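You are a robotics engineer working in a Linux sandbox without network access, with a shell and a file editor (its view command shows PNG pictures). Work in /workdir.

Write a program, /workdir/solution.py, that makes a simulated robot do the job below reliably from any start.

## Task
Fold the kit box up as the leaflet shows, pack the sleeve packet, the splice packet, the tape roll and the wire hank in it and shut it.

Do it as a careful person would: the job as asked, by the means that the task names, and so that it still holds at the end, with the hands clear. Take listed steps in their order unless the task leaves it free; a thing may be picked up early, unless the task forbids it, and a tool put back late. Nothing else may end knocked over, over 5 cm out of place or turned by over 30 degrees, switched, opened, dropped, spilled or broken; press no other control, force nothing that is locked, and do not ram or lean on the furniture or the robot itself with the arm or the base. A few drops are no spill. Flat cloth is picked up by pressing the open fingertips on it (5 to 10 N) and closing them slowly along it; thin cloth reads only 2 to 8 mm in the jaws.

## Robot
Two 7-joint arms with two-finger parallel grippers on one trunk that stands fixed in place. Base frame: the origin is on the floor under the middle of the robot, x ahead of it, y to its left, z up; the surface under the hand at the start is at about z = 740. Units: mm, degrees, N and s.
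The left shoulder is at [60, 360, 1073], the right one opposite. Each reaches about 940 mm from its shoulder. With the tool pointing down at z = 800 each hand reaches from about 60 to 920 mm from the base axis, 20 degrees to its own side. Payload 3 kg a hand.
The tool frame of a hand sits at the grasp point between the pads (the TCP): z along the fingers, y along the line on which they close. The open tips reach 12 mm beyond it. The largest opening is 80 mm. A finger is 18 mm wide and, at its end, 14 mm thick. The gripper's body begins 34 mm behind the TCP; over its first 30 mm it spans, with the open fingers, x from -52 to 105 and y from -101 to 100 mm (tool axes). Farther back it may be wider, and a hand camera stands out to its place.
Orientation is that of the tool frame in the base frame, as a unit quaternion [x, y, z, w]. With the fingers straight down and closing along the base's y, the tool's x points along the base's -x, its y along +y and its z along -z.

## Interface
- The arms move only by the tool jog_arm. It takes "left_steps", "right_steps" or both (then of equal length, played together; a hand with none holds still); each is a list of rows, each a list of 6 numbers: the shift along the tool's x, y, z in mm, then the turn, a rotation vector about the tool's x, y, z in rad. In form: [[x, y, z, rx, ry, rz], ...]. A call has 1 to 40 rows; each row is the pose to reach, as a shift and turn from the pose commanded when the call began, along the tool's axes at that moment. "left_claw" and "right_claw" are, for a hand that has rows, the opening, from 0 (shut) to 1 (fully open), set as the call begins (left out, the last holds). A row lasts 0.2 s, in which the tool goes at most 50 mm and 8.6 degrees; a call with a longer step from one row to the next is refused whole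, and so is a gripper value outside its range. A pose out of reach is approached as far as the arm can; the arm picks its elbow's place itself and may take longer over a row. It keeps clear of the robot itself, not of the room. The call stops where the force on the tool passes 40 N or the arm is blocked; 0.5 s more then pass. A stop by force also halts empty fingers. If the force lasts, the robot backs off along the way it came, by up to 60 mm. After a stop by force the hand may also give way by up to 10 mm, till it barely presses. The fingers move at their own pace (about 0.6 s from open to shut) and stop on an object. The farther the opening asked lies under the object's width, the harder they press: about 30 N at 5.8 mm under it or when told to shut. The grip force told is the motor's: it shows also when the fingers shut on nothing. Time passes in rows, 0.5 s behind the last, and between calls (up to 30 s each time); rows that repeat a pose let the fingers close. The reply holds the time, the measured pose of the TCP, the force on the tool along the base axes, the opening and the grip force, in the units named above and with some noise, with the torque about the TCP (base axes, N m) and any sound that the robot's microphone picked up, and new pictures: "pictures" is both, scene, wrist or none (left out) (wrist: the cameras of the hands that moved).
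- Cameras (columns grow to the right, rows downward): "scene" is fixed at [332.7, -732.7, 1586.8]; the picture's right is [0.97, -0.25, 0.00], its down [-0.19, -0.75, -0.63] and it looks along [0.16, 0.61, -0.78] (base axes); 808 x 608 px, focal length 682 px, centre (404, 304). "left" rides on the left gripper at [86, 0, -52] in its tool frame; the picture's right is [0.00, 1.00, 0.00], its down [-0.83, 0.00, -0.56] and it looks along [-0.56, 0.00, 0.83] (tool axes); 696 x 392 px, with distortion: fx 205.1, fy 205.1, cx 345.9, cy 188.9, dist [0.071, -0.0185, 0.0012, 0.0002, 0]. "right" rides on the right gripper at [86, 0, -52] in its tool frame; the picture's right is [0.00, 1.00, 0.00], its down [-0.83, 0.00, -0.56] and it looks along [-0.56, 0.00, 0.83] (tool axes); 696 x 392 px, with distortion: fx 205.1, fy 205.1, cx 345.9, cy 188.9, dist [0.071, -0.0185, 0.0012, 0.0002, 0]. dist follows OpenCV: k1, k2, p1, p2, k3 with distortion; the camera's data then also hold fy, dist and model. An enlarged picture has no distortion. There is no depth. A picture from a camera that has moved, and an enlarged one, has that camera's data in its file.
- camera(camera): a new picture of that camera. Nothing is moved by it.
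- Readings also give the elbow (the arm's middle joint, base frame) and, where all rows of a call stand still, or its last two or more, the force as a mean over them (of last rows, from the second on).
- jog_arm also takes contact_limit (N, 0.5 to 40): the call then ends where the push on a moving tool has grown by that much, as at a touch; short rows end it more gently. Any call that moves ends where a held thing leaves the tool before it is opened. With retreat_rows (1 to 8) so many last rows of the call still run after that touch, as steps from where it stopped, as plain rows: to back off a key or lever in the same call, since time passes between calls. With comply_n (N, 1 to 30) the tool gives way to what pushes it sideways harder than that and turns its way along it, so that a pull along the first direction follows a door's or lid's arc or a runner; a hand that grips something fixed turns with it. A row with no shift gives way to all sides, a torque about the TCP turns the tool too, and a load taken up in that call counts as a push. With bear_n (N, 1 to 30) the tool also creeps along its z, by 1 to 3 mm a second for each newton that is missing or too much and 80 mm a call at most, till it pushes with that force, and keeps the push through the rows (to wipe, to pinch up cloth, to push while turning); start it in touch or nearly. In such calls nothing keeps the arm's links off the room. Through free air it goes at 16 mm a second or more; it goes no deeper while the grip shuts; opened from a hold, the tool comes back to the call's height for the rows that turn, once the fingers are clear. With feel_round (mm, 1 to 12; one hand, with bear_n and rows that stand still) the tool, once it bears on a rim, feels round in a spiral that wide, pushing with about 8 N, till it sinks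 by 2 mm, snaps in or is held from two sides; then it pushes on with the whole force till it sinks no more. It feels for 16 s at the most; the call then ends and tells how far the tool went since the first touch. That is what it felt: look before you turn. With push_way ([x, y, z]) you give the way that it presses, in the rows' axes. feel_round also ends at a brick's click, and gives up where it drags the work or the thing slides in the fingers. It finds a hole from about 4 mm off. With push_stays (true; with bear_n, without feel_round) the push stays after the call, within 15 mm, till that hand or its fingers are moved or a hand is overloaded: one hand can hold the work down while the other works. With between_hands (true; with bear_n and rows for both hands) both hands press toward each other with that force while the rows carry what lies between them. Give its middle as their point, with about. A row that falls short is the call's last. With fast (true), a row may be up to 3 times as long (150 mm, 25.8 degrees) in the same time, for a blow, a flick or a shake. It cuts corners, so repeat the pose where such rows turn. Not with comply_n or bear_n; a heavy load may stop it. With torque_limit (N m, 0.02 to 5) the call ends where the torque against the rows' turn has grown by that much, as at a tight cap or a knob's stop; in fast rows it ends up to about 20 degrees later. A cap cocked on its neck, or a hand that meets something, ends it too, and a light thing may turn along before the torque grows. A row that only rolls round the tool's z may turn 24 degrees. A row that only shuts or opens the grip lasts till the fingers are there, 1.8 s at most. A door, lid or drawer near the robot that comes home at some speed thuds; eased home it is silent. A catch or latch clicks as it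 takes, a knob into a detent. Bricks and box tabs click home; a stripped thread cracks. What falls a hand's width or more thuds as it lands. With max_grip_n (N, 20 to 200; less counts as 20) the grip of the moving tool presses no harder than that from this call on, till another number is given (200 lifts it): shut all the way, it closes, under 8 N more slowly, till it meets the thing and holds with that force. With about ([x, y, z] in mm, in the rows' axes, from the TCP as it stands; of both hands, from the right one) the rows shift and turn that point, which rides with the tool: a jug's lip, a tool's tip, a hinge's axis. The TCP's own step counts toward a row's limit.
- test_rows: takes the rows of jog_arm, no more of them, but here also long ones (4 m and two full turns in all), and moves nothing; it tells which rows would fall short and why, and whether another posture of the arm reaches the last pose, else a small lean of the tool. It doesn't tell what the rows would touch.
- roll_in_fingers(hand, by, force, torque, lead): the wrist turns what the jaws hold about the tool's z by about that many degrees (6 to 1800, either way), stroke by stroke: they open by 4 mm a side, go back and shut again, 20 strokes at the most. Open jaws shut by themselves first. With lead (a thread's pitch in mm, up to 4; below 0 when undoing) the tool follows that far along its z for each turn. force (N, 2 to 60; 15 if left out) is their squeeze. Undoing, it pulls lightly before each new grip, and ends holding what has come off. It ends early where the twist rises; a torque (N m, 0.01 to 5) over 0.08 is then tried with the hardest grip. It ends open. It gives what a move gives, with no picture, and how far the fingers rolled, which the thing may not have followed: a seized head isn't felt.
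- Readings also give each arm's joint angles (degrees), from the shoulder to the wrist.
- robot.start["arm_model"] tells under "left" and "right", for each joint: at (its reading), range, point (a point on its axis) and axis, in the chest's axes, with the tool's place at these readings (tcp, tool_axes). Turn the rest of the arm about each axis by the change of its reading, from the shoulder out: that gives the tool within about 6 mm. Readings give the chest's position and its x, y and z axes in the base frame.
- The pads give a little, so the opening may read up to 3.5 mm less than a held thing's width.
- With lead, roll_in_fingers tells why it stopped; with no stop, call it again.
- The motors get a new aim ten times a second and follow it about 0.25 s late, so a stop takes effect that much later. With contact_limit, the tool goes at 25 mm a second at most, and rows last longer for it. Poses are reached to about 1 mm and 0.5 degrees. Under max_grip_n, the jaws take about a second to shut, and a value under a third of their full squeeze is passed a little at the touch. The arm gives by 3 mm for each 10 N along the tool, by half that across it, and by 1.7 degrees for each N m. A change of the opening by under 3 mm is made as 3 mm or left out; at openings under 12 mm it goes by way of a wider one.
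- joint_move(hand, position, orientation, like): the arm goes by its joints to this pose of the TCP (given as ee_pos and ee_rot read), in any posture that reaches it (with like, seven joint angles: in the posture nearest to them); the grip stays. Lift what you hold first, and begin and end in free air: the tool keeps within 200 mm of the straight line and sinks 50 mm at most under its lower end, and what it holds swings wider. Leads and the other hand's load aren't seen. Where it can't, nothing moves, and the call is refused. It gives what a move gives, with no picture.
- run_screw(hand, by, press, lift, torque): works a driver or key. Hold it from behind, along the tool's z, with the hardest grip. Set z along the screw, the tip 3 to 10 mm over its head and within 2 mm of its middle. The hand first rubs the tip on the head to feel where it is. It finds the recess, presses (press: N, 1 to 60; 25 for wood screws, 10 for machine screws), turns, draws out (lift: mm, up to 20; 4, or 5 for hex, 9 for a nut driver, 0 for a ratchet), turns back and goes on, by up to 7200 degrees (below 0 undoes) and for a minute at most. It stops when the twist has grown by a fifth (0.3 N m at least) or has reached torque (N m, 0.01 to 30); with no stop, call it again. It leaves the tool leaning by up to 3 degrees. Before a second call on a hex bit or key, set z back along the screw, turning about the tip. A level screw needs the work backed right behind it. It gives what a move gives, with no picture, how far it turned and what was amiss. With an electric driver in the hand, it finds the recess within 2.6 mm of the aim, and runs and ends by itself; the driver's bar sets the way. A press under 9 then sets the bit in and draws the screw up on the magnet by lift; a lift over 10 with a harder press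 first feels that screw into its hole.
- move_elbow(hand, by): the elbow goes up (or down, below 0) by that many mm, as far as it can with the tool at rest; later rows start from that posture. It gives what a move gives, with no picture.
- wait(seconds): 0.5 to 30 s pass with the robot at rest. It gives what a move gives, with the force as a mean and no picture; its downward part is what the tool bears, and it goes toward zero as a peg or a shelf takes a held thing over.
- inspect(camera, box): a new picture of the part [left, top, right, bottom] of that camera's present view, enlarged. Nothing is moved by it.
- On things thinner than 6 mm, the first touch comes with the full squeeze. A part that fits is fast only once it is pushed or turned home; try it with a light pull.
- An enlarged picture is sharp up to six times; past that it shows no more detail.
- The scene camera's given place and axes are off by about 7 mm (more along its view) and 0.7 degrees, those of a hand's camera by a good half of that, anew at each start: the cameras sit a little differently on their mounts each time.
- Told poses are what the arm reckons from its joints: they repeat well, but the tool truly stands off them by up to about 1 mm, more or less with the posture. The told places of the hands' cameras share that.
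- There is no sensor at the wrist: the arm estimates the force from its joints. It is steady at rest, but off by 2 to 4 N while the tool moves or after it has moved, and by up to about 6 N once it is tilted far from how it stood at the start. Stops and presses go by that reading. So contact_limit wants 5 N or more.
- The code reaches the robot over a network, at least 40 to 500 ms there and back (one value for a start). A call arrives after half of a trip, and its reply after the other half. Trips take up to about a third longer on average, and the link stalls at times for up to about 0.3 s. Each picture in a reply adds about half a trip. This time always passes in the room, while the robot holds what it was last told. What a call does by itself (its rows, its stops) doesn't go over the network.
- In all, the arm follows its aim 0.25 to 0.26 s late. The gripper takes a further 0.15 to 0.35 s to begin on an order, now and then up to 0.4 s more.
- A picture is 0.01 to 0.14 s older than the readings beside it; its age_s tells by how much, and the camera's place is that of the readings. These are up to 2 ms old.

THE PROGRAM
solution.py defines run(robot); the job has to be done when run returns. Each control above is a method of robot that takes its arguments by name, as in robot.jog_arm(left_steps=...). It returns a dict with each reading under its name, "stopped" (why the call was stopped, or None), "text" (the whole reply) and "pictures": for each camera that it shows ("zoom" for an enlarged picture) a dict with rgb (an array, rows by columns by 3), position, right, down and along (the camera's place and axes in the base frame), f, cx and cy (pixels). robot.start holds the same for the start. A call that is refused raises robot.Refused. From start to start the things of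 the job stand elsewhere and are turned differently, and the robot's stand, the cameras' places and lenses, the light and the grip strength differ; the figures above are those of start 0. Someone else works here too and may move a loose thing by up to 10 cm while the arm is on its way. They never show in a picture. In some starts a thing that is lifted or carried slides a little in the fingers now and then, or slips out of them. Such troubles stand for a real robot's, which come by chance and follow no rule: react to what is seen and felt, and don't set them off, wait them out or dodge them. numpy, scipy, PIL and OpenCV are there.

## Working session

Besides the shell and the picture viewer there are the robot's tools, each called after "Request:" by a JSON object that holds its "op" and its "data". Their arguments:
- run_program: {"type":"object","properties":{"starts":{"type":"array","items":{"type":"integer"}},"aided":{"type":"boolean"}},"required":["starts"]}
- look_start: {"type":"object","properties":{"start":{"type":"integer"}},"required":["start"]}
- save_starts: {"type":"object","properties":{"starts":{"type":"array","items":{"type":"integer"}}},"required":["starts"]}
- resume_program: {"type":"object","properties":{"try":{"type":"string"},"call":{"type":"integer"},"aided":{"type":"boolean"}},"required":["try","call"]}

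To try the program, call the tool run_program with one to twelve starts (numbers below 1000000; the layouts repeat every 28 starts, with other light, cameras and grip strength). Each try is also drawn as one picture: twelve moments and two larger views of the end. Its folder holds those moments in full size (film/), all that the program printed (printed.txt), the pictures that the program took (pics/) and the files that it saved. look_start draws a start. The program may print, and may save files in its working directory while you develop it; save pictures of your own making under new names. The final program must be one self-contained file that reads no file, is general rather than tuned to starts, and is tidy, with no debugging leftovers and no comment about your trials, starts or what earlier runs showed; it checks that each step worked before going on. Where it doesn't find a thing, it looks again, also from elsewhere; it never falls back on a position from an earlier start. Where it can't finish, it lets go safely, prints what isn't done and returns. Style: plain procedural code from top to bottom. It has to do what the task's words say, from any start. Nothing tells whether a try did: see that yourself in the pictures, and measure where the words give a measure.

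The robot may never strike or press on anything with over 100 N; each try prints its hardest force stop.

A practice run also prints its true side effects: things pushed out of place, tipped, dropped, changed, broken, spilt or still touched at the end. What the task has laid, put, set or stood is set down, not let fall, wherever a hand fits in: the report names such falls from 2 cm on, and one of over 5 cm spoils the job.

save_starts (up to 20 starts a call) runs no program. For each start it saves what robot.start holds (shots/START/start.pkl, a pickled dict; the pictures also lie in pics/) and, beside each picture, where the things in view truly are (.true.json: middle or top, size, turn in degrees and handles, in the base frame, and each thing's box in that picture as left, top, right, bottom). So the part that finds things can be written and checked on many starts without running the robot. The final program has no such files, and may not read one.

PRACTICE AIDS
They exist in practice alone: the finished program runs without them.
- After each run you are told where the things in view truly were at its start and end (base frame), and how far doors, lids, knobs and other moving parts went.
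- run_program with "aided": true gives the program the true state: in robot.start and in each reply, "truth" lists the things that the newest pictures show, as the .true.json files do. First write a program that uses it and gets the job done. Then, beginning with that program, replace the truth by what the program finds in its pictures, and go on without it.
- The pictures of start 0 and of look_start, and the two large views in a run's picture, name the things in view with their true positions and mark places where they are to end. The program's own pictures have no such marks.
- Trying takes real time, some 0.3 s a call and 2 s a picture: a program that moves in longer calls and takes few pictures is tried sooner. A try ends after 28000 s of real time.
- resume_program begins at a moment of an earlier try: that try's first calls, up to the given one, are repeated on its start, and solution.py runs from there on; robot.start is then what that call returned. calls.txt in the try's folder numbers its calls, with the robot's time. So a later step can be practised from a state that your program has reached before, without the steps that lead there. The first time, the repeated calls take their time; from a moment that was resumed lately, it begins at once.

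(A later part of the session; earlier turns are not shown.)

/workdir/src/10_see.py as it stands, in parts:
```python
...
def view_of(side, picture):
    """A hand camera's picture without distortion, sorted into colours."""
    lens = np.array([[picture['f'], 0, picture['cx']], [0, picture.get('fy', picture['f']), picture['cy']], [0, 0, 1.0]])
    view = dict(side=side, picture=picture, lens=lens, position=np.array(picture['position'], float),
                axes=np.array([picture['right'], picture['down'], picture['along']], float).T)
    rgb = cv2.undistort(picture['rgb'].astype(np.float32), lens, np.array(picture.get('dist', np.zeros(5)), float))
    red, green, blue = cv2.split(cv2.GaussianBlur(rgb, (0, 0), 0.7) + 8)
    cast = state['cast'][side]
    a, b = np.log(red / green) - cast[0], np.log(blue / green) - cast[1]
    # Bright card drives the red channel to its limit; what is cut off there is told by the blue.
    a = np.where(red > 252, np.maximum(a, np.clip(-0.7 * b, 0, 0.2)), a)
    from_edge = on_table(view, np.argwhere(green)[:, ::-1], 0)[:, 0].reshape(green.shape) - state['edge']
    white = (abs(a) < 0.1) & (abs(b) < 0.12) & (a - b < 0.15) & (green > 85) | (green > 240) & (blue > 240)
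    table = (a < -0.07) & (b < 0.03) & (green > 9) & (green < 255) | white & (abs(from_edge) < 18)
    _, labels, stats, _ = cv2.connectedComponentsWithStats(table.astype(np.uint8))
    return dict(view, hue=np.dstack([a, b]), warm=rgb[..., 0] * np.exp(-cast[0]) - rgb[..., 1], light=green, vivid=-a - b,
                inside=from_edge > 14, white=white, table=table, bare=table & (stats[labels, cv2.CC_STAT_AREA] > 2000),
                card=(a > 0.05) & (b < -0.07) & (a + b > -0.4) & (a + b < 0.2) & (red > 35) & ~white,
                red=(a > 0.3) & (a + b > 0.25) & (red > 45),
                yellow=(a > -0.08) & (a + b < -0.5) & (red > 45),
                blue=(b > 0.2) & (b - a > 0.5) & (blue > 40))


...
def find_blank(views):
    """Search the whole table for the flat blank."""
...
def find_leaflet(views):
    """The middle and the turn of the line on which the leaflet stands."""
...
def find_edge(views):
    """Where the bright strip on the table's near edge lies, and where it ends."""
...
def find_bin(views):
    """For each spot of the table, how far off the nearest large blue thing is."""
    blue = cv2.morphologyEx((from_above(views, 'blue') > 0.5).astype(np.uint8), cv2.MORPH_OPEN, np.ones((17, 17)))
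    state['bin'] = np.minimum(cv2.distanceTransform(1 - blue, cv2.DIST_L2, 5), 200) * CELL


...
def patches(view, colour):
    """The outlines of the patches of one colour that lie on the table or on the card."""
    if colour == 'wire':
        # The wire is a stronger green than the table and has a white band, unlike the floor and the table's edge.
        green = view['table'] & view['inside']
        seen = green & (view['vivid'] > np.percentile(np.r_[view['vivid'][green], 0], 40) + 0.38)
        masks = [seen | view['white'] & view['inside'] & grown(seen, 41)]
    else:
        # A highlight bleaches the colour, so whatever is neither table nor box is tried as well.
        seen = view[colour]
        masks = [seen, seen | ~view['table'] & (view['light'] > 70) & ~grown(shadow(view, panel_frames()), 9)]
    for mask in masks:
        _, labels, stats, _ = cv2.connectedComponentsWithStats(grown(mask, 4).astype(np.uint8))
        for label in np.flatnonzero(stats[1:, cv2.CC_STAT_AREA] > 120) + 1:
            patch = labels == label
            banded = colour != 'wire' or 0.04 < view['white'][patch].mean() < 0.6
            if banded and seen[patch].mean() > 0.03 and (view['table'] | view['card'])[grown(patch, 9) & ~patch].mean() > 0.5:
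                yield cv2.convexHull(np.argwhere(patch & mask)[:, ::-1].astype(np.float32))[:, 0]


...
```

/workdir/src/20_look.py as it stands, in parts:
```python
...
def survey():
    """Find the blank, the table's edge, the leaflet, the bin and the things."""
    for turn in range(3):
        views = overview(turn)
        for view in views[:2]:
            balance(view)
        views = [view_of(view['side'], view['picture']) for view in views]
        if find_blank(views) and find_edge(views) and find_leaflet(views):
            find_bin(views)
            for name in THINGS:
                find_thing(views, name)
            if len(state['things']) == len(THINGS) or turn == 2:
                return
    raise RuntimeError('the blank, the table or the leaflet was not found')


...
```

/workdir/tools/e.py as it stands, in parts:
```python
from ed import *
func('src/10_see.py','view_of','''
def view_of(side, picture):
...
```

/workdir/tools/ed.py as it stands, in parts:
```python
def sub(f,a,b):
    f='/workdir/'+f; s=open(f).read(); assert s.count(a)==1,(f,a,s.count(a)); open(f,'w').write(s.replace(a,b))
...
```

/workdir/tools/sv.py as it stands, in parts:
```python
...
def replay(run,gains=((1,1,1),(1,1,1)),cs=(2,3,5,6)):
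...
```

```bash
cd /workdir; cat src/30_tray.py src/40_lid.py
```

```text
# ---------------------------------------------------------------- the side walls

def pad(hand, s):
    """The lower edge of the pad on side s of a wide open hand that closes along X."""
    return 0, 40 * s * END[hand], 12


def carry_edge(hand, offset, way, newtons, poses):
    """Push against the card's edge just so hard that friction takes it up through the poses.

    Gives how far the finger has sunk past the last one."""
    def lean_on(point, turn, push, slack, tries, mm):
        for _ in range(tries):
            move({hand: [at(point + push * way, turn, offset)]}, mm=mm, deg=3)
            missing = newtons + (force(hand) - zero) @ way
            push += np.clip(0.7 * missing, -2, 4)
            if missing < slack:
                return push
        raise RuntimeError('the edge slipped off the finger')

    way = np.array(way, float)
    point, turn = poses[0]
    move({hand: [at(point - 7 * way + [0, 0, z], turn, offset) for z in (50, 6, 6)]}, mm=20)
    sync(hand)
    zero = force(hand)
    lower = np.zeros(3)
    for _ in range(3):
        # The card is thin, so a finger that has ridden up on the way is set again.
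        move({hand: [at(point - 5 * way, turn, offset)]}, mm=1.5)
        push = lean_on(point - lower, turn, 3.0, 1.5, 7, 2)
        excess = where(hand, offset)[2] - point[2]
        if excess < 1.1:
            break
        lower[2] += excess - 0.6
    for index, (point, turn) in enumerate(poses[1:]):
        push = lean_on(point, turn, push, 3, 4, 6 if index else 2)
    return (where(hand, offset) - point) @ way


def lever(s, again):
    """Start a side's crease: one hand pins that side while the other lifts the opposite edge."""
    lifter, pinner, apart, start, top = (BACK, FRONT, 48, 0, 30) if s == NEAR else (FRONT, BACK, 95, 2.5, 32)
    turn, offset, y = rot('y', -2.4 * s) @ across(lifter), pad(lifter, -s), 15 + END[lifter] * apart / 2
    move({lifter: [at((-s * 152, y, 50), turn, offset)], pinner: [at((s * 126, 30 - y, 50), across(pinner, 18))]}, jaws={lifter: 80, pinner: 0})
    press(pinner, s * 126, 30 - y, across(pinner, 18), 22)

    def edge(degrees, radius, drop=0):
        c, n = cos_sin(degrees)
        return np.array([s * (91.5 - radius * c), y, 0.2 + 236 * n - drop])

    carry_edge(lifter, offset, (s, 0, 0), 7 + again,
               [(edge(start + degrees, 236.5 - degrees ** 2 / 220, 236 * cos_sin(start)[1]), turn) for degrees in (0, 1.5, 5, 10, 16, 23, top)])
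    down = [edge(degrees, 229) for degrees in (24, 17, 10)] + [(-s * 158, y, 38), (-s * 158, y, 90)]
    move({lifter: [at(point, turn, offset) for point in down]}, mm=10)
    ease_off(pinner)


def wall_point(s, y, degrees, lean, push=0):
    """Where a pad that leans outward must have its lower edge to hold a side wall at this angle."""
    (c, n), (lean_c, lean_n) = cos_sin(degrees), cos_sin(lean)
    if degrees < 90 - lean:
        x, z = 53.5 * c + 1.5 * n, 1.5 + 53.5 * n - 1.5 * c
        below = min(4 + max(0, degrees - 35) / 4, 12, (z - FINGER * lean_n) / lean_c)
        x, z = x - lean_n * below - push, z - lean_c * below
    else:
        x, z = 41.5 * c + (1.5 - push) * n, 1.5 + 41.5 * n - (1.5 - push) * c
    return np.array([s * (91.5 + x), y, z])


def wall_path(s, y, lean, angles, push=0):
    return [at(wall_point(s, y, degrees, lean, push), rot('y', lean * s) @ across(FRONT), pad(FRONT, s)) for degrees in angles]


def lift_side(s, again):
    """Stand a side wall up by its edge while the other hand holds the floor down."""
    if fold(('side', s)) < 3 and fold(('side', -s)) < 20:
        lever(s, again)
        look()
    turn, offset, y = rot('y', 7 * s) @ across(FRONT), pad(FRONT, s), -42
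    move({FRONT: [at((s * 152, y - 30, 70), turn, offset)], BACK: [at((-14 * s, 45, 70), across(BACK, 14))]})
    hold_down(BACK, -14 * s, 45, 22)
    sunk = carry_edge(FRONT, offset, (-s, 0, 0), 10 + again,
                      [(wall_point(s, y, degrees, 7) - [0, 0, 0.7 * (again > 0)], turn) for degrees in (6, 11, 17, 24, 32, 42)])
    move({FRONT: wall_path(s, y, 7, (52, 62, 72, 82, 90), sunk + 2)}, mm=6)
    move({FRONT: wall_path(s, y, 7, (80, 65, 50, 40)) + wall_path(s, y, 7, [40], -12) + [at((s * 148, y, 75), turn, offset)]}, mm=12)
    ease_off(BACK)


def bend_side(s, again):
    """Bend a side wall far past upright and hold it there, so that it springs back to about upright."""
    turn, offset, y = rot('y', 15 * s) @ across(FRONT), pad(FRONT, s), 55
    hold_down(BACK, 0, 175, 22)
    move({FRONT: [at((s * 145, y, 85), turn, offset)] + wall_path(s, y, 15, [40], -10)}, mm=25)
    move({FRONT: wall_path(s, y, 15, (45, 58, 72, 85, 98, 110, 120, 130, 142 - 2.5 * s + 4 * again), 2)}, mm=6)
    wait(10)
    move({FRONT: wall_path(s, y, 15, (125, 110, 95, 80, 65, 55))}, mm=10)
    move({FRONT: wall_path(s, y, 15, [55], -8) + [at((s * 130, y, 80), turn, offset)]}, mm=15)
    ease_off(BACK)


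def raise_sides():
    spread_elbows()
    for action, least, order in ((lever, 4, (NEAR, FAR)), (lift_side, 32, (NEAR, FAR)), (bend_side, 82, (FAR, NEAR))):
        for s in order:
            fold_until(('side', s), least, action)


# ---------------------------------------------------------------- the ears

def twist_ear(s, e, again):
    """Pinch an ear and turn it far past square about its crease."""
    hand, holder = (FRONT, BACK) if e == END[FRONT] else (BACK, FRONT)
    start, top = np.clip(fold(('ear', s, e)), 0, 90), 150 - 2 * s + 3 * again
    flip = 180 if (hand, s) == (BACK, NEAR) else 0

    def pose(degrees, z=34):
        c, n = cos_sin(degrees)
        return at((s * (92.5 - 45 * n), e * (93.2 + 45 * c), z), rot('z', s * e * (degrees - 90) + flip) @ DOWN)

    hold_down(holder, 0, -e * 175, 18)
    move({hand: [pose(max(start, 20), 110), pose(start, 80)]}, jaws={hand: 50})
    move({hand: [pose(start)]}, mm=12)
    pinch(hand, 0.8, 6, 20)
    move({hand: [pose(degrees) for degrees in np.linspace(start, top, 11)]}, deg=8)
    wait(6)
    move({hand: [pose(degrees) for degrees in (135, 120, 105, 90)]})
    move({hand: still(hand, 4) + [pose(90, 80)]}, mm=15, jaws={hand: 30})
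    ease_off(holder)


def turn_ears_in():
    for e in END.values():
        for s in (FAR, NEAR):
            fold_until(('ear', s, e), 81, twist_ear)


# ---------------------------------------------------------------- the front wall

def leading(opening):
    """The lower edge of the pad on the lid's side, of a hand that closes along Y."""
    return 0, opening / 2, 12


def trailing(opening):
    return 0, -opening / 2, 12


KNUCKLE = leading(50 + 2 * FINGER)


def strip_point(degrees, radius):
    """A point under the strip of front wall and inner wall, were it to stay straight."""
    c, n = cos_sin(degrees)
    return np.array([0, -96.6 - radius * c - 1.5 * n, 0.2 + radius * n - min(degrees / 20, 1) * 1.5 * c])


def strip_path(*steps):
    return [at(strip_point(degrees, radius), along(-lean), KNUCKLE) for degrees, radius, lean in steps]


def lift_front():
    """Bend the strip up by its edge, so far that a finger fits under it afterwards."""
    move({FRONT: [at((0, -216, 70), DOWN, KNUCKLE)]}, jaws={FRONT: 50})
    sunk = carry_edge(FRONT, KNUCKLE, (0, 1, 0), 5.5, [(strip_point(degrees, radius), along(-lean)) for degrees, radius, lean
                                                       in ((0, 112, 0), (3, 112, 3), (9, 112, 11), (17, 111, 21))])
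    move({FRONT: strip_path((28, 108.5 - sunk, 33), (40, 108 - sunk, 35), (50, 107 - sunk, 28), (60, 106 - sunk, 20))}, mm=6)
    move({FRONT: strip_path((45, 110, 30), (30, 112, 25), (17, 116, 15), (8, 116, 8))}, mm=10)


def press_wall_top(y, turn, offset, newtons):
    """With the front wall between the open jaws, press on its top with the palm."""
    for z in (6, 3, 1, -0.5, -2, -3.5):
        if force(FRONT)[2] < newtons:
            move({FRONT: [at((0, y, z), turn, offset)] * 2}, mm=1.5)


def roll_front():
    """Stand the front wall up and lay the inner wall over the ears, ending with the wall between the jaws."""
    shift, turn = panel_frames()['inner wall']
    edge_height = (shift + turn @ [0, -208.5, 0])[2] - TABLE
    if fold('wall top') + fold('inner wall') > 50:
        behind = [(-150, 90, 45), (-145, 38, 45), (-122, 42, 42), (-110, 47, 35), (-100, 50, 25)]
        move({FRONT: [at((0, -150, 130), along(-30), trailing(50))]}, jaws={FRONT: 50})
        move({FRONT: [at((0, y, z), along(-lean), trailing(50)) for y, z, lean in behind]}, mm=8)
    else:
        if edge_height < 24:
            lift_front()
        else:
            move({FRONT: [at((0, -235, 110), DOWN, KNUCKLE)] + strip_path((8, 135, 8))}, mm=25, jaws={FRONT: 50})
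        move({FRONT: strip_path((8, 113, 8), (14, 106, 15), (25, 100, 26), (38, 98, 33), (50, 98, 35), (60, 98, 35),
                                (70, 98, 30), (80, 98, 25), (90, 97, 20))}, mm=8)
        move({FRONT: [at(rot('x', -degrees) @ [0, -1.5, radius] + [0, -96.6, 54.5], along(-lean), KNUCKLE)
                      for degrees, radius, lean in ((22, 45, 15), (45, 46, 10), (60, 48, 10), (75, 52, 10))]}, mm=6)
    move({FRONT: [at((0, -99, 53), along(-10), trailing(50))]}, mm=3)
    for z, lean, opening in ((50, 8, 46), (46, 4, 43), (40, 0, 43), (28, 0, 37), (18, 0, 33)):
        move({FRONT: [at((0, -97.5 - 0.06 * z, z), along(-lean), trailing(opening))] * 2}, mm=4, jaws={FRONT: opening})
        if force(FRONT)[2] > 27:
            raise RuntimeError('the inner wall is caught on the ears')
    # Unless the wall's top is creased flat, it would spring up and draw the tabs out again.
    press_wall_top(-100, along(6), trailing(33), 28)
    wait(6)
    move({FRONT: [at((0, -99, 17), DOWN, trailing(33))]}, mm=4)
    for opening in (26, 19):
        move({FRONT: [at((0, -98.5, 16), DOWN, trailing(opening))] * 2}, mm=4, jaws={FRONT: opening})


def snap_tabs():
    """Squeeze and draw the inner wall against the front wall, then press on their top until the tabs click home."""
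    def pull(*steps):
        return {FRONT: [at((0, y, z), along(3), leading(24)) for y, z in steps]}

    for _ in range(4):
        width = reading(FRONT, 'gripper_width')
        move({FRONT: [at((0, width - 98.1, 16), along(8), leading(width + 10))] * 3}, mm=4, jaws={FRONT: width + 10}, max_grip_n=200)
        move({FRONT: [at((0, width - 98.1, 16), along(8), leading(width + 5))] * 4}, mm=4, jaws={FRONT: 0})
        check_hold(FRONT, 5, 40)
        if reading(FRONT, 'gripper_width') < 14:
            break
    for y in (-101, -103, -105):
        move(pull((y, 17), (y, 17), (y, 17)), mm=3, jaws={FRONT: 24})
        move(pull((y, 7), (y + 11, 7)), mm=2)
        press_wall_top(y + 11, along(3), leading(24), 22)
        move(pull((y + 11, 17)), mm=6)
        if state['clicks'] > 1:
            break
    move({FRONT: [at((0, -93, z), along(3)) for z in (17, 17, 17, 75)]}, mm=10, jaws={FRONT: 60})


def grip_tray():
    """Pinch the double front wall."""
    move({FRONT: [at((0, -93.3, z), DOWN) for z in (90, 70)]}, mm=25, jaws={FRONT: 40})
    move({FRONT: [at((0, -93.3, 34), DOWN)]}, mm=9)
    pinch(FRONT, 6, 11.5)


def fold_front():
    state['clicks'] = 0
    hold_down(BACK, 0, 175, 21)
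    roll_front()
    snap_tabs()
    ease_off(BACK)


def lock_front():
    for _ in range(5):
        attempt(fold_front)
        look({'front wall': range(90, -1, -15), 'wall top': (82, 55, 25, 10, 0), 'inner wall': (98, 40, 15, 0)},
             {('side', NEAR): [87], ('side', FAR): [87]})
        if state['clicks'] and fold('front wall') > 80 and attempt(grip_tray):
            expect({'front wall': 90, 'wall top': 82, 'inner wall': 98})
            for s in (NEAR, FAR):
                expect({('side', s): 89.5, ('ear', s, END[FRONT]): 90})
            return
    raise RuntimeError('the front wall does not stay locked')


# ---------------------------------------------------------------- the back wall, the wings and the flap

def lid_point(back, lid, radius, out=0):
    """A point that far from the lid's crease and that far outside its middle plane."""
    return np.array([0, 96.6, 1.5]) + rot('x', back) @ [0, 53, 0] + rot('x', back + lid) @ [0, radius, -out]


def flap_point(back, lid, flap, radius, out=0):
    return lid_point(back, lid, 183.1) + rot('x', back + lid + flap) @ [0, radius, -out]


def lid_slope():
    return fold('back wall') + fold('lid')


def tipped(point, turn, degrees):
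    """A pose on the tray when that is tipped up about its front edge."""
    edge = np.array([0, -98.1, 0])
    return at(edge + rot('x', degrees) @ (point - edge), rot('x', degrees) @ turn)


def front_grip(tip=0):
    return tipped(np.array([0, -93.3, 34]), DOWN, tip)


def flap_grip(back, flap, radius=20, lid=0, tip=0):
    return tipped(flap_point(back, lid, flap, radius), along(90 - back - lid - flap), tip)


def move_tray(place):
    """Carry the tray by its front wall, a little off the table."""
    start, path = state['model']['place'], []
    lift(FRONT, by=TABLE + 46.5 - aim(FRONT)[0][2], mm=1.5)
    for share in np.linspace(0.25, 1, 4):
        expect({'place': start + share * (place - start)})
        path.append(raised(front_grip(), 0.5))
    move({FRONT: path}, mm=6, deg=2.5)
    lift(FRONT, by=-4.5, mm=1.5)


def release_tray():
    """Let go of the front wall and press its tabs home again, since the pinch draws them up a little."""
    move({FRONT: still(FRONT, 4) + [at((0, -93, 16), DOWN)]}, mm=6, jaws={FRONT: 30})
    press_wall_top(-93, DOWN, TIP, 20)
    wait(3)
    move({FRONT: [at((0, -93, z), DOWN) for z in (10, 20, 100)]}, mm=15)


def raise_back():
    """Tip the tray so that the flap can be pinched in the air, and stand the back wall up by it."""
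    move({BACK: [at((0, 380, 270), along(20)), flap_grip(-5, 0, 100, tip=30)]}, jaws={BACK: 76})
    move({FRONT: [front_grip(tip) for tip in (0, 10, 20, 30)]}, deg=2.5)
    move({BACK: [flap_grip(-5, 0, tip=30)]}, mm=20)
    move({BACK: still(BACK, 1)}, jaws={BACK: 0}, max_grip_n=200)
    if reading(BACK, 'gripper_width') < 1:
        move({BACK: [flap_grip(-5, 0, 100, tip=30)]})
        move({FRONT: [front_grip(tip) for tip in (20, 10, 0)]}, deg=2.5)
        raise RuntimeError('the flap was missed')
    shares = np.arange(1, 9) / 8
    move({BACK: [flap_grip(95 * share - 5, 0, 20 + share, tip=30 - 30 * share) for share in shares],
          FRONT: [raised(front_grip(30 - 30 * share), -4 * share) for share in shares]}, mm=15)
    wait(5)
    move({BACK: [flap_grip(back, 0, 21) for back in range(80, 35, -10)]}, mm=15)
    move({BACK: still(BACK, 4) + [flap_grip(40, 0, 85)]}, mm=20, jaws={BACK: 70})


def look_at_lid():
    wings = {('wing', s): [fold(('wing', s))] for s in (NEAR, FAR)}
    look({'back wall': range(0, 61, 5), 'lid': [0], 'flap': [0], **wings}, spots={BACK: (280, 270)})


def twist_wing(s):
    """Pinch a wing of the raised lid and turn it in past square."""
    back, lid = fold('back wall'), fold('lid')
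    frame = rot('x', back + lid - 90)

    def pose(degrees):
        turn = frame @ rot('z', -s * degrees)
        return at(lid_point(back, lid, 148) + [s * 87, 0, 0] + turn @ [28 if s == FAR else -36, 0, 0],
                  turn @ rot('y', 35 if s == FAR else -10) @ DOWN)

    clear = at(lid_point(back, lid, 267) + [s * 110, 0, 0], frame @ DOWN)
    move({BACK: [clear, backed_off(pose(0), 55)]}, jaws={BACK: 70})
    move({BACK: [pose(0)]}, mm=20)
    pinch(BACK, 0.8, 6)
    move({BACK: [pose(degrees) for degrees in np.linspace(0, 102, 8)]})
    wait(3)
    move({BACK: [pose(degrees) for degrees in (85, 70, 58)]})
    move({BACK: still(BACK, 4) + [backed_off(pose(58), 55), clear]}, mm=20, jaws={BACK: 30})
    expect({('wing', s): 57})


def fold_flap():
    """Pinch the flap and lay the lid down by it, so that the flap turns in past square."""
    back, lid = fold('back wall'), fold('lid')
    move({BACK: [flap_grip(back, 0, 100, lid)]}, jaws={BACK: 70})
    move({BACK: [flap_grip(back, 0, 20, lid)]}, mm=20)
    pinch(BACK, 0.8, 6)
    move({BACK: [flap_grip(back + share * (1 - back), 100 * share, 20, lid - share * lid) for share in np.linspace(0, 1, 8)]}, mm=12)
    release_tray()
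    hold_lid_down()
    move({BACK: [flap_grip(1, flap) for flap in (85, 70, 58)]})
    move({BACK: still(BACK, 4) + [flap_grip(1, 58, 80)]}, mm=15, jaws={BACK: 30})
    expect({'flap': 58})
    leave_lid()


def hold_lid_down():
    move({FRONT: [at((0, y, z), across(FRONT, 12)) for y, z in ((60, 130), (168, 100))]}, jaws={FRONT: 80})
    hold_down(FRONT, 0, 168, 24, lean=12)


def leave_lid():
    move({FRONT: [at((0, y, z), across(FRONT, 12)) for y, z in ((168, 10), (160, 30))]}, mm=8)
    move({FRONT: [at((0, 120, 110), across(FRONT, 12))]})


def crease_wings_and_flap():
    if reading(FRONT, 'gripper_width') > 14:
        grip_tray()
    square = work_place()
    square[0] = np.clip(square[0], min(480, square[0] + 45), max(550, state['edge'] + 105))
    move_tray(square)
    if lid_slope() < 18:
        raise_back()
    look_at_lid()
    for s in (FAR, NEAR):
        if fold(('wing', s)) < 35:
            # The wrist rolls less far one way, so the tray is turned to meet it.
            turned = s == NEAR
            if turned:
                move_tray(square + [30, 0, -20 * state['mirror']])
            twist_wing(s)
            if turned:
                move_tray(square)
            look_at_lid()
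    fold_flap()


def bend_wing(s, again):
    """Bend a wing far past upright and hold it there."""
    def pose(degrees, lean):
        c, n = cos_sin(degrees)
        return at((s * (87 + 36 * c + 1.5 * n), 285, 1.5 + 36 * n - 1.5 * c), rot('y', lean * s) @ across(BACK), pad(BACK, s))

    turn = rot('y', 10 * s) @ across(BACK)
    move({BACK: [at((s * 130, 300, 85), turn, pad(BACK, s))]})
    hold_lid_down()
    move({BACK: [at((s * 130, 285, z), turn, pad(BACK, s)) for z in (75, 26)]}, mm=25)
    move({BACK: [pose(*step) for step in ((50, 10), (65, 10), (80, 10), (95, 12), (110, 15), (125, 18), (140, 18), (156 + 3 * again, 18))]}, mm=5)
    wait(5 + 3 * again)
    move({BACK: [pose(*step) for step in ((135, 18), (110, 15), (85, 10), (65, 10))] + [at((s * 110, 285, 75), turn, pad(BACK, s))]}, mm=10)
    move({BACK: [at((0, 330, 150), across(BACK))]})
    leave_lid()


def look_from_above(*scans):
    """The lid's crease is either still straight or has taken a fold."""
    creased = [{'back wall': [degrees], 'lid': range(32, 93, 5)} for degrees in (32, 50, 69, 88)]
    look(*scans, spots=HIGH, either=[{'back wall': range(0, 61, 5), 'lid': [0]}] + creased)


def shape_lid():
    creases = [('wing', FAR), ('wing', NEAR), 'flap']
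    for _ in range(4):
        attempt(crease_wings_and_flap)
        look_from_above({'front wall': (90, 52)}, *({name: range(0, 91, 10)} for name in creases))
        if fold('front wall') < 70:
            lock_front()
        elif min(map(fold, creases)) > 35 and lid_slope() < 18:
            break
    else:
        raise RuntimeError('the wings and the flap do not stay folded')
    expect({'front wall': 90})
    spread_elbows()
    for s in (FAR, NEAR):
        fold_until(('wing', s), 86, bend_wing)
```

```bash
cd /workdir; cat src/50_pack.py src/60_shut.py src/90_run.py; cat tools/sv.py tools/th.py tools/build.py
```

```text
# ---------------------------------------------------------------- packing

def in_tray(name):
    if name not in state['things']:
        return False
    x, y, _ = state['things'][name]
    return bool(abs(local(np.array([x, y, TABLE]), state['model']['place'])).max() < 85)


def pack_thing(name):
    side, square = pick(name)
    if square:
        pose = at((*THINGS[name]['spot'], 12.5), DOWN)
        travel(side, raised(pose, 62), 80, mm=30)
        set_down(side, name, pose)
        release(side)
        state['things'][name] = np.r_[pose[0][:2], state['model']['place'][2]]
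    else:
        put_aside(side, name, state['model']['place'])
    stand_by(side)


def pack():
    for _ in range(12):
        todo = [name for name in THINGS if not in_tray(name)]
        if not todo:
            return
        for side in SIDES:
            stand_by(side)
        if not attempt(pack_thing, todo[0]):
            state['things'].pop(todo[0], None)
            for side in SIDES:
                stand_by(side)
        views = look()
        for name in THINGS:
            find_thing(views, name)
    raise RuntimeError('the ' + ' and the '.join(todo) + ' could not be packed')


# ---------------------------------------------------------------- shutting the lid

def hold_tray():
    hold_down(FRONT, 0, -86, 14, lean=40, jaws=50, top=56)


def leave_tray():
    move({FRONT: [at((0, -90, 72), across(FRONT, 40))]}, mm=10)
    move({FRONT: [at((0, -250, 85), across(FRONT, 28))]})
    sync(FRONT)


def prop_lid():
    """Raise the flat lid by its flap, so that the back wall's crease holds it off the table again."""
    move({BACK: [at((0, 380, 130), DOWN), flap_grip(2, 58, 75)]}, jaws={BACK: 40})
    hold_tray()
    move({BACK: [flap_grip(1, 58, 24)]}, mm=15)
    pinch(BACK, 0.8, 6)
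    move({BACK: [flap_grip(back, 58 - back / 6.5, 24 + back / 60) for back in range(12, 85, 12)]}, mm=15)
    wait(5)
    move({BACK: [flap_grip(back, 70 - back / 3.5, 25) for back in range(77, 30, -11)]}, mm=15)
    move({BACK: still(BACK, 4) + [flap_grip(33, 60, 90)]}, mm=15, jaws={BACK: 50})
    leave_tray()


def crease_lid():
    """Push the lid over with one finger behind its end, so that its crease takes a fold and it stays up."""
    def pose(back, lid, off=0, radius=160):
        slope = back + lid
        return at(lid_point(back, lid, radius, 1.5 + off), along(max(105 - slope, min(40, 175 - slope))), leading(70))

    back, lid = fold('back wall'), fold('lid')
    start = pose(back, lid, 8)
    move({BACK: [at((0, 420, 280), along(30)), backed_off(start, 80)]}, jaws={BACK: 70})
    hold_tray()
    move({BACK: [start]}, mm=15)
    move({BACK: [pose(degrees, lid) for degrees in np.linspace(back, 90, 7)] + [pose(91, max(lid, degrees)) for degrees in (10, 20, 30, 38)]}, mm=12, deg=5)
    leave_tray()
    move({BACK: [pose(90, degrees) for degrees in (48, 58, 68, 78)]}, mm=10)
    wait(5)
    move({BACK: [pose(*step) for step in ((88, 68), (82, 60), (74, 54), (65, 49), (56, 44), (48, 40), (40, 36))]}, mm=12)
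    move({BACK: [pose(36, 32, 15), backed_off(pose(36, 32, 15), 70)]}, mm=15)


def tuck():
    """Hold back wall and lid in the open jaws of one hand, push the flap in with the other and press the lid home."""
    def fork(back, lid, lean):
        if lean < 180 - back - lid:
            return at(lid_point(back, lid, 85.5, 1.5), along(lean), trailing(80 + 2 * FINGER))
        return at(lid_point(back, lid, 71, 1.5), along(lean), trailing(80))

    def nudge(point):
        return at(point, across(FRONT, 28), (-9, 0, 12))

    if lid_slope() < 110:
        # The pinch centres the tray exactly where it is taken to be.
        grip_tray()
        release_tray()
    move({BACK: [at((0, 320, 280), along(40)), at((0, 230, 118), along(50), trailing(80 + 2 * FINGER))]}, jaws={BACK: 80})
    hold_tray()
    move({BACK: [fork(*step) for step in ((40, 37, 50), (55, 38, 50), (70, 39, 50), (82, 40, 48), (90, 42, 46))]}, mm=10)
    leave_tray()
    move({BACK: [fork(*step) for step in ((90, 52, 40), (90, 63, 34), (90, 74, 27))]}, mm=5, deg=3)
    move({FRONT: [nudge(flap_point(90, 74, 45, 34, 1.5))]}, mm=15)
    move({FRONT: [nudge(flap_point(90, 74, flap, 34, 1.5)) for flap in (70, 88, 103)]}, mm=3)
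    move({BACK: [fork(90, 78, 24)], FRONT: [nudge(flap_point(90, 78, 101, 32, 1.5))]}, mm=2)
    move({FRONT: [nudge((0, -100, 66)), nudge((0, -200, 100))]}, mm=10)
    move({BACK: [fork(90, 84, 18), fork(90, 92, 12)]}, mm=2, deg=2)
    wait(3)
    move({BACK: [at(where(BACK) + [0, by, by], along(12)) for by in (8, 60)]}, mm=10)


def press_lid():
    hold_down(FRONT, 0, -60, 10, jaws=50, top=55)
    ease_off(FRONT)


def shut_lid():
    spread_elbows()
    for _ in range(10):
        slope = lid_slope()
        attempt(prop_lid if slope < 18 else crease_lid if slope < 68 else tuck if slope < 165 else press_lid)
        look_from_above({'flap': (58, 86)})
        if lid_slope() > 155:
            look({'back wall': [88], 'lid': range(92, 60, -2)}, {'flap': range(90, 19, -10)})
            if lid_slope() > 176 and fold('flap') > 70:
                return
    raise RuntimeError('the lid does not stay shut')


def run(robot):
    state.update(robot=robot, reply=robot.start, aim={}, mirror=1, things={}, load=None, clicks=0, edge=0,
                 cast={side: np.zeros(2) for side in SIDES},
                 model={'place': np.zeros(3), 'left': np.zeros(7), 'right': np.zeros(7)})
    expect(dict.fromkeys(PANELS, 0))
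    sync(*SIDES)
    steps = [(lay_out, 'laying the blank out'), (raise_sides, 'raising the side walls'), (turn_ears_in, 'turning the ears in'),
             (lock_front, 'locking the front wall'), (shape_lid, 'folding the back wall, the wings and the flap'),
             (pack, 'packing the things'), (shut_lid, 'shutting the lid')]
    for index, (step, _) in enumerate(steps):
        try:
            step()
        except (RuntimeError, robot.Refused) as trouble:
            print(f"Stopped, as {trouble}. Not done: {', '.join(what for _, what in steps[index:])}.")
            let_go()
            return
    print('The kit box is folded, packed and shut.')
"""replay survey on saved overviews, with made-up casts and exposures"""
from vv import *
import time
np.set_printoptions(precision=2,suppress=True,linewidth=150)
def replay(run,gains=((1,1,1),(1,1,1)),cs=(2,3,5,6)):
    D=[load(run,c) for c in cs]; T={}
    for d in D:
        T.update(d['T']); d['picture']['rgb']=np.clip(d['picture']['rgb']*np.array(gains[d['side']=='right']),0,255).astype(np.uint8)
    S=G['state']; S['edge']=0; S.pop('leaflet',0); S.update(cast={'left':np.zeros(2),'right':np.zeros(2)},things={},mirror=1); n=[0]
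    def overview(t):
        n[0]+=1
        if t: raise KeyError
        return [G['view_of'](d['side'],d['picture']) for d in D]
    G['overview']=overview
    try: G['survey'](); r='ok'
    except KeyError: r='AGAIN'
    t=T['kit box']
    print(run,gains,r,S['cast']['left'],S['cast']['right'],(np.array([*t['centre'][:2],G['wrap'](t['yaw'],180)])-S['model']['place']).round(),S.get('edge'),np.round(S.get('leaflet',[])),{k[:3]:int(np.linalg.norm(T[k]['centre'][:2]-p[:2])) for k,p in S['things'].items()})

    return D
if __name__=='__main__':
    for run in '055_start12 055_start3 051_start10 054_start19 060_start31 060_start33 060_start41 062_start37 062_start48 062_start50 062_start61'.split():
        for g in eval(sys.argv[1]): replay(run,g)
    replay('062_start61',cs=(19,20,22,23))
"""how often the things are found in saved views: th.py RUN..."""
from vv import *
import collections
N=collections.Counter(); bad=[]
for run in sys.argv[1:]:
  for r in sorted(glob.glob('/workdir/runs/%s*'%run)):
    r=r[14:]; S=G['state']; cast={'left':np.zeros(2),'right':np.zeros(2)}; cs=calls(r); edge=load(r,cs[-1])['state']['edge']
    for c in cs:
        d=load(r,c); S['cast']=cast; S['edge']=edge; v=G['view_of'](d['side'],d['picture'])
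        if c in(2,3): G['balance'](v); v=G['view_of'](d['side'],d['picture'])
        for n in G['THINGS']:
            t=d['T'].get(n); S['things']={}; f=G['find_thing']([v],n)
            if not t:
                if f: bad.append((r,c,n,'ghost'))
                continue
            dist=np.linalg.norm(v['position']-t['centre']); k='near' if dist<230 else 'far'
            N[n,k,f]+=1
            if f and np.linalg.norm(S['things'][n][:2]-t['centre'][:2])>(4 if k=='near' else 20): bad.append((r,c,n,(S['things'][n][:2]-t['centre'][:2]).round().tolist()))
            if not f and dist<185: bad.append((r,c,n,'miss'))
for n in G['THINGS']: print(n,{k:(N[n,k,True],N[n,k,False]) for k in('near','far')})
print(*bad,sep='\n')
"""build.py final | build.py dev [TO] | build.py resume RUN CKPT [TO] [code]"""
import sys,glob,base64,zlib,os
src=''.join(open(f).read() for f in sorted(glob.glob('/workdir/src/*.py'))); a=sys.argv[1:]
if a[0]!='final':
    fr,to,st,call,code='lay_out','shut_lid','',0,''
    if a[0]=='resume':
        d=glob.glob('/workdir/runs/%s*'%a[1])[0]; f=sorted(glob.glob(d+('/c%04d_*.pkl'%int(a[2]) if a[2].isdigit() else '/c[0-9]*_%s.pkl'%a[2])))[-1 if a[2].isdigit() else 0]; call=int(os.path.basename(f)[1:5]); fr=os.path.basename(f)[6:-4]
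        st=base64.b64encode(zlib.compress(open(f,'rb').read())).decode(); print('resume',os.path.basename(d),call); a=a[2:]
        if len(a)>2: code=a[2]
    elif len(a)>2: code=a[2]
    if len(a)>1: to=a[1]
    src+='\n_FROM,_TO,_STATE,_CALL,_CODE=%r\n'%((fr,to,st,call,code),)+open('/workdir/dev/hook.py').read()
open('/workdir/solution.py','w').write(src); compile(src,'s','exec')
```

```bash
cd /workdir/tools; cat ed.py; cat ../dev/hook.py | head -150
```

```text
def sub(f,a,b):
    f='/workdir/'+f; s=open(f).read(); assert s.count(a)==1,(f,a,s.count(a)); open(f,'w').write(s.replace(a,b))
def func(f,name,new):
    """replace a top-level function"""
    import re
    f='/workdir/'+f; s=open(f).read(); i=s.index('def %s('%name); m=re.search(r'\n\n\n',s[i:]); j=i+m.start()+1 if m else len(s)
    open(f,'w').write(s[:i]+new.strip('\n')+'\n'+s[j:] if new else s[:i]+s[j+2:])

# ================= development hooks (not part of the final program)
import pickle as _pk, traceback as _tb, time as _tm
_D=dict(calls=0,truth={},n=0,log=[],seen={},t=0,depth=0)
_NAMES={'Ls':'left side','Rs':'right side','Lf':'left front ear','Rf':'right front ear','Lb':'left back ear','Rb':'right back ear','F':'front wall','T':'wall top','I':'inner wall','B':'back wall','L':'lid','Lw':'left lid wing','Rw':'right lid wing','Fl':'lid flap'}
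def log(*a):
    with open('log.txt','a') as f: print('%3d %4.0f'%(_D['calls'],_D['t']),*a,file=f)
def truth_line():
    T=_D['truth']; o=[]
    for k,v in _NAMES.items():
        t=T.get('kit box '+v)
        if t and abs(t['now']-_D['seen'].get(k,0))>=1: _D['seen'][k]=t['now']; o.append('%s=%.0f'%(k,t['now']))
    t=T.get('kit box')
    if t and 'model' in state:
        d=np.array([*t['centre'][:2],wrap(t['yaw'],180)])-state['model']['place']
        o.append('d[%.0f %.0f %.0f]'%tuple(d)+(' tilt%.0f'%t['tilt'] if t.get('tilt',0)>1 else ''))
    return ' '.join(o)
def hand_line(*hs):
    return ' '.join('|%s %s F%s w%.1f'%(h[0],where(h).round(1).tolist(),force(h).round().astype(int).tolist(),reading(h,'gripper_width')) for h in hs).replace(', ',' ')
class _Spy:
    def __init__(s,r): s.r=r; s.start=r.start; s.Refused=r.Refused
    def __getattr__(s,name):
        def call(**k):
            _D['calls']+=1; r=getattr(s.r,name)(**k); _D['t']=r.get('time_s',_D['t'])
            for t in r.get('truth') or []: _D['truth'][t['name']]=t
            if r.get('stopped'): log('  STOP',r['stopped'].replace('the force on the tool ','')[11:62])
            for key in r:
                if 'out of reach' in key: log('  SHORT',key[:5],r[key])
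            for l in r['text'].split('\n'):
                if l.startswith('heard'): log('  SOUND',l[:80])
            if name=='camera':
                _D['n']+=1; p=dict(r['pictures'][k['camera']]); p['rgb']=cv2.imencode('.png',p['rgb'][...,::-1])[1]
                _pk.dump(dict(side=k['camera'],picture=p,truth=r.get('truth'),state={a:b for a,b in state.items() if a not in('robot','reply','bin')}),open('v%04d.pkl'%_D['calls'],'wb'))
            elif 'left_ee_pos' in r and 'model' in state:
                old=state.get('reply'); state['reply']=r
                with open('trace.txt','a') as f: print(_D['calls'],'%.0f'%_D['t'],[x.name for x in _tb.extract_stack() if x.name not in('call','move','wrapped','lift','wait')][-1],truth_trace(),hand_line(FRONT,BACK),file=f)
                with open('joints.txt','a') as f: print(_D['calls'],*[_short(np.array(r[h+k])) for h in SIDES for k in('_joint angles','_elbow')],file=f)
                state['reply']=old
            return r
        return call
def truth_trace():
    keep=_D['seen']; _D['seen']=_D.setdefault('seen2',{}); o=truth_line(); _D['seen']=keep; return o
def _short(a): return str(np.round(a).astype(int).tolist()).replace(',','') if isinstance(a,np.ndarray) else str(a) if isinstance(a,(str,int)) else '%.1f'%a if isinstance(a,float) else ''
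def _wrap(name,after=None,ckpt=False):
    f=globals().get(name)
    if not f: return
    def wrapped(*a,**k):
        if ckpt: _D['step']=name; _ckpt(name)
        try: r=f(*a,**k)
        except Exception as e:
            if not getattr(e,'told',0): log('  FAIL',name,*map(_short,a),repr(e)[:140],truth_line(),hand_line(FRONT,BACK)); e.told=1
            raise
        log(name,*map(_short,a),after(r,*a,**k) if after else '',truth_line()); return r
    globals()[name]=wrapped
def _ckpt(name):
    s={a:b for a,b in state.items() if a not in('robot','reply')}
    _pk.dump(s,open('c%04d_%s.pkl'%(_D['calls'],name),'wb'))
def _thing(r,views,name):
    t=_D['truth'].get(name); p=state['things'].get(name)
    return 'MISS' if not r else _short(p)+(' err'+_short(np.array([*(t['centre'][:2]-p[:2]),wrap(t['yaw']-p[2],180)*(name!='tape roll')])) if t else '')
def _look(r,*scans,**k): c,t=overlap(r); return ' '.join('%s:%.0f'%(n[:6] if isinstance(n,str) else n[0]+''.join('%+d'%i for i in n[1:]),fold(n)) for s in scans for n in s)+' n%d %.1f%%'%(_D.get('agree',0),100*t/c)
_fit=fit_box
def fit_box(*a,**k): _D['agree']=_fit(*a,**k); return _D['agree']
_STEPS=['lay_out','raise_sides','turn_ears_in','lock_front','shape_lid','pack','shut_lid']
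_wrap('find_thing',_thing); _wrap('look',_look); _wrap('choose_grasp',lambda r,*a:str(r and np.round(r).tolist()))
_wrap('survey',lambda r:'%s edge %s ends %s leaf %s'%(_short(state['model']['place']),state['edge'],_short(np.array(state['ends'])),_short(np.array(state['leaflet']))))
_wrap('calibrate',lambda r:'%s %s %s n%d'%(*[state['model'][k].round(1).tolist() for k in('place','left','right')],_D['agree']))
for _n in 'carry_blank pick put_aside let_go lever lift_side bend_side twist_ear lift_front roll_front snap_tabs raise_back twist_wing fold_flap bend_wing pack_thing prop_lid crease_lid tuck press_lid'.split(): _wrap(_n)
_wrap('grip_tray',lambda r:'w%.1f'%reading(FRONT,'gripper_width'))
for _n in _STEPS: _wrap(_n,ckpt=True)
_att=attempt
def attempt(*a): _ckpt(_D.get('step','lay_out')); return _att(*a)
_run=run
def run(robot):
    robot=_Spy(robot)
    for t in robot.start.get('truth') or []: _D['truth'][t['name']]=t
    todo=_STEPS[_STEPS.index(_FROM):_STEPS.index(_TO)+1]
    for n in _STEPS:
        if n not in todo: globals()[n]=lambda:None
    if not _STATE:
        if _CODE: globals()['lay_out']=lambda:exec(_CODE,globals())
        return _run(robot)
    import base64,zlib; state['clicks']=0; state['cast']=dict.fromkeys(SIDES,np.zeros(2))
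    state.update(_pk.loads(zlib.decompress(base64.b64decode(_STATE))),robot=robot); _D['calls']=_CALL
    state['reply']=robot.wait(seconds=.5)
    if _CODE: return exec(_CODE,globals())
    for n in todo: globals()[n]()
```

```bash
cd /workdir/tools; python - <<'E'
from ed import *
sub('src/20_look.py',"""        if find_blank(views) and find_edge(views) and find_leaflet(views):
            find_bin(views)
""","""        if find_blank(views) and find_edge(views) and find_leaflet(views):
            views = [view_of(view['side'], view['picture']) for view in views]
            find_bin(views)
""")
sub('src/10_see.py',"inside=from_edge > 14, white","from_edge=from_edge, white")
sub('src/10_see.py',"green = view['table'] & view['inside']","green = view['table'] & (view['from_edge'] > 3)")
sub('src/10_see.py',"view['white'] & view['inside'] & grown","view['white'] & (view['from_edge'] > 14) & grown")
E
grep -n inside ../src/*.py | grep view; python sv.py "[((1,1,1),)*2]" | cut -c1-220; python - <<'E'
from sv import *
for r in '066_start149 066_start50 066_start113 066_start61'.split(): replay(r)
E
python th.py 066 062
```

```text
../src/10_see.py:159:        (under, over, further, inside), ahead = project(view, np.array([rim, rim + [0, 0, 3], rim + part['ways'], middle]) @ turn.T + shift)
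055_start12 ((1, 1, 1), (1, 1, 1)) ok [-0.01  0.02] [-0.03  0.03] [1. 2. 0.] 255.0 [675. 115.  -7.] {'tap': 4, 'spl': 4, 'sle': 1, 'wir': 3}
055_start3 ((1, 1, 1), (1, 1, 1)) ok [-0.01  0.02] [0.   0.02] [-2.  3.  0.] 405.0 [ 865. -160.    5.] {'tap': 6, 'spl': 8, 'sle': 7, 'wir': 6}
051_start10 ((1, 1, 1), (1, 1, 1)) ok [ 0.01 -0.02] [ 0.   -0.02] [-3. -5.  0.] 400.0 [800. -40.   0.] {'tap': 9, 'spl': 9, 'sle': 9, 'wir': 11}
054_start19 ((1, 1, 1), (1, 1, 1)) ok [ 0.04 -0.05] [ 0.03 -0.05] [ 4. -3. -0.] 400.0 [850. -55.   9.] {'tap': 1, 'spl': 5, 'sle': 8, 'wir': 1}
060_start31 ((1, 1, 1), (1, 1, 1)) ok [-0.01  0.01] [-0.01  0.01] [ 3. 10.  0.] 400.0 [ 855. -165.    4.] {'tap': 5, 'spl': 5, 'sle': 5, 'wir': 5}
060_start33 ((1, 1, 1), (1, 1, 1)) ok [-0.01 -0.02] [ 0.   -0.03] [-1. -1. -0.] 410.0 [775. -95.  -8.] {'tap': 1, 'spl': 3, 'sle': 3, 'wir': 6}
060_start41 ((1, 1, 1), (1, 1, 1)) ok [-0.02  0.  ] [-0.03  0.01] [-1. -2.  0.] 255.0 [675.  30.  13.] {'tap': 4, 'spl': 4, 'sle': 2, 'wir': 2}
062_start37 ((1, 1, 1), (1, 1, 1)) ok [ 0.01 -0.01] [ 0. -0.] [ 0. -4.  0.] 355.0 [ 795. -100.   -5.] {'tap': 4, 'spl': 8, 'sle': 4, 'wir': 6}
062_start48 ((1, 1, 1), (1, 1, 1)) ok [-0.    0.01] [-0.02  0.01] [4. 8. 0.] 450.0 [870. -65.   2.] {'tap': 4, 'spl': 6, 'sle': 8, 'wir': 6}
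062_start50 ((1, 1, 1), (1, 1, 1)) ok [-0.04  0.01] [-0.03  0.02] [-3.  0. -1.] 455.0 [880.   5.   9.] {'tap': 5, 'spl': 6, 'sle': 4, 'wir': 2}
062_start61 ((1, 1, 1), (1, 1, 1)) ok [ 0. -0.] [ 0.01 -0.02] [ 1.  3. -0.] 405.0 [ 780. -100.   -8.] {'tap': 6, 'spl': 4, 'sle': 5, 'wir': 11}
062_start61 ((1, 1, 1), (1, 1, 1)) ok [ 0.01 -0.02] [ 0.01 -0.02] [ 0.  3. -0.] 405.0 [785. -85.  -8.] {'tap': 6, 'spl': 4, 'sle': 6, 'wir': 11}
066_start149 ((1, 1, 1), (1, 1, 1)) ok [-0.19  0.04] [-0.05 -0.01] [ 4. -1.  0.] 350.0 [790. -95.  -4.] {'tap': 5, 'spl': 6, 'sle': 3, 'wir': 5}
066_start50 ((1, 1, 1), (1, 1, 1)) ok [-0.04  0.01] [-0.03  0.02] [-3.  0. -1.] 455.0 [880.   0.   9.] {'tap': 5, 'spl': 6, 'sle': 5, 'wir': 2}
066_start113 ((1, 1, 1), (1, 1, 1)) ok [ 0.   -0.04] [ 0.01 -0.03] [5. 1. 0.] 350.0 [800.  15.   7.] {'tap': 6, 'spl': 5, 'sle': 7, 'wir': 5}
066_start61 ((1, 1, 1), (1, 1, 1)) ok [ 0. -0.] [ 0.01 -0.02] [ 1.  3. -0.] 405.0 [ 780. -100.   -8.] {'tap': 6, 'spl': 4, 'sle': 6, 'wir': 11}
tape roll {'near': (14, 0), 'far': (195, 253)}
splice packet {'near': (9, 2), 'far': (167, 275)}
sleeve packet {'near': (6, 1), 'far': (179, 280)}
wire hank {'near': (18, 10), 'far': (72, 317)}
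('066_start113', 8, 'tape roll', [4.0, -3.0])
('066_start113', 8, 'wire hank', [5.0, -1.0])
('066_start113', 10, 'tape roll', [3.0, -3.0])
('066_start113', 10, 'wire hank', [4.0, -1.0])
('066_start113', 24, 'splice packet', [1.0, 6.0])
('066_start113', 388, 'wire hank', 'miss')
('066_start113', 390, 'wire hank', 'miss')
('066_start149', 5, 'sleeve packet', [-10.0, 20.0])
('066_start149', 8, 'wire hank', 'miss')
('066_start149', 22, 'splice packet', [-3.0, 3.0])
('066_start149', 36, 'wire hank', [-9.0, -3.0])
('066_start149', 360, 'sleeve packet', [74.0, 1008.0])
('066_start149', 421, 'wire hank', [-10.0, -7.0])
('066_start50', 53, 'sleeve packet', [11.0, -19.0])
('062_start37', 8, 'wire hank', 'miss')
('062_start37', 36, 'wire hank', [-8.0, -1.0])
('062_start37', 38, 'wire hank', [-9.0, -3.0])
('062_start48', 5, 'sleeve packet', [-18.0, 11.0])
('062_start48', 8, 'wire hank', [-6.0, -6.0])
('062_start48', 10, 'wire hank', [-7.0, -8.0])
('062_start50', 60, 'sleeve packet', [10.0, -18.0])
```

```bash
cd /workdir; python tools/vv.py p 066_start149/360 066_start113/388 066_start113/390 066_start149/421; grep -nE "^(35[0-9]|36[0-9]) " runs/066_start149/log.txt | head -20;  grep -nE "^(38[0-9]|39[0-9]) " runs/066_start113/log.txt | head -20
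```

```text
76:358  682 fold_flap  Fl=59 d[4 1 0]
77:361  686 look     front :90 wing+1:56 wing-1:56 flap:57 n359 0.3% d[2 -0 -0]
75:380  780 bend_wing -1 0  Rw=89 d[2 -1 1]
76:383  783 look  wing-1:89 n330 0.3% d[1 -1 1]
77:383  783 shape_lid  d[1 -1 1]
78:386  793 choose_grasp tape roll left [708 375 115] [-115.0, 0.0, 0.0, 0.0, 0.0, 0.0] d[1 -1 1]
79:388  797 find_thing  tape roll [702 380 115] err[0 0 0] d[1 -1 1]
80:388  797 choose_grasp tape roll left [702 380 115] [-115.0, 0.0, 0.0, 0.0, 0.0, 0.0] d[1 -1 1]
81:390  798 find_thing  tape roll [702 380 91] err[0 0 0] d[1 -1 1]
82:394  805 pick tape roll  d[1 -1 1]
83:399  820 pack_thing tape roll  d[1 -1 1]
```

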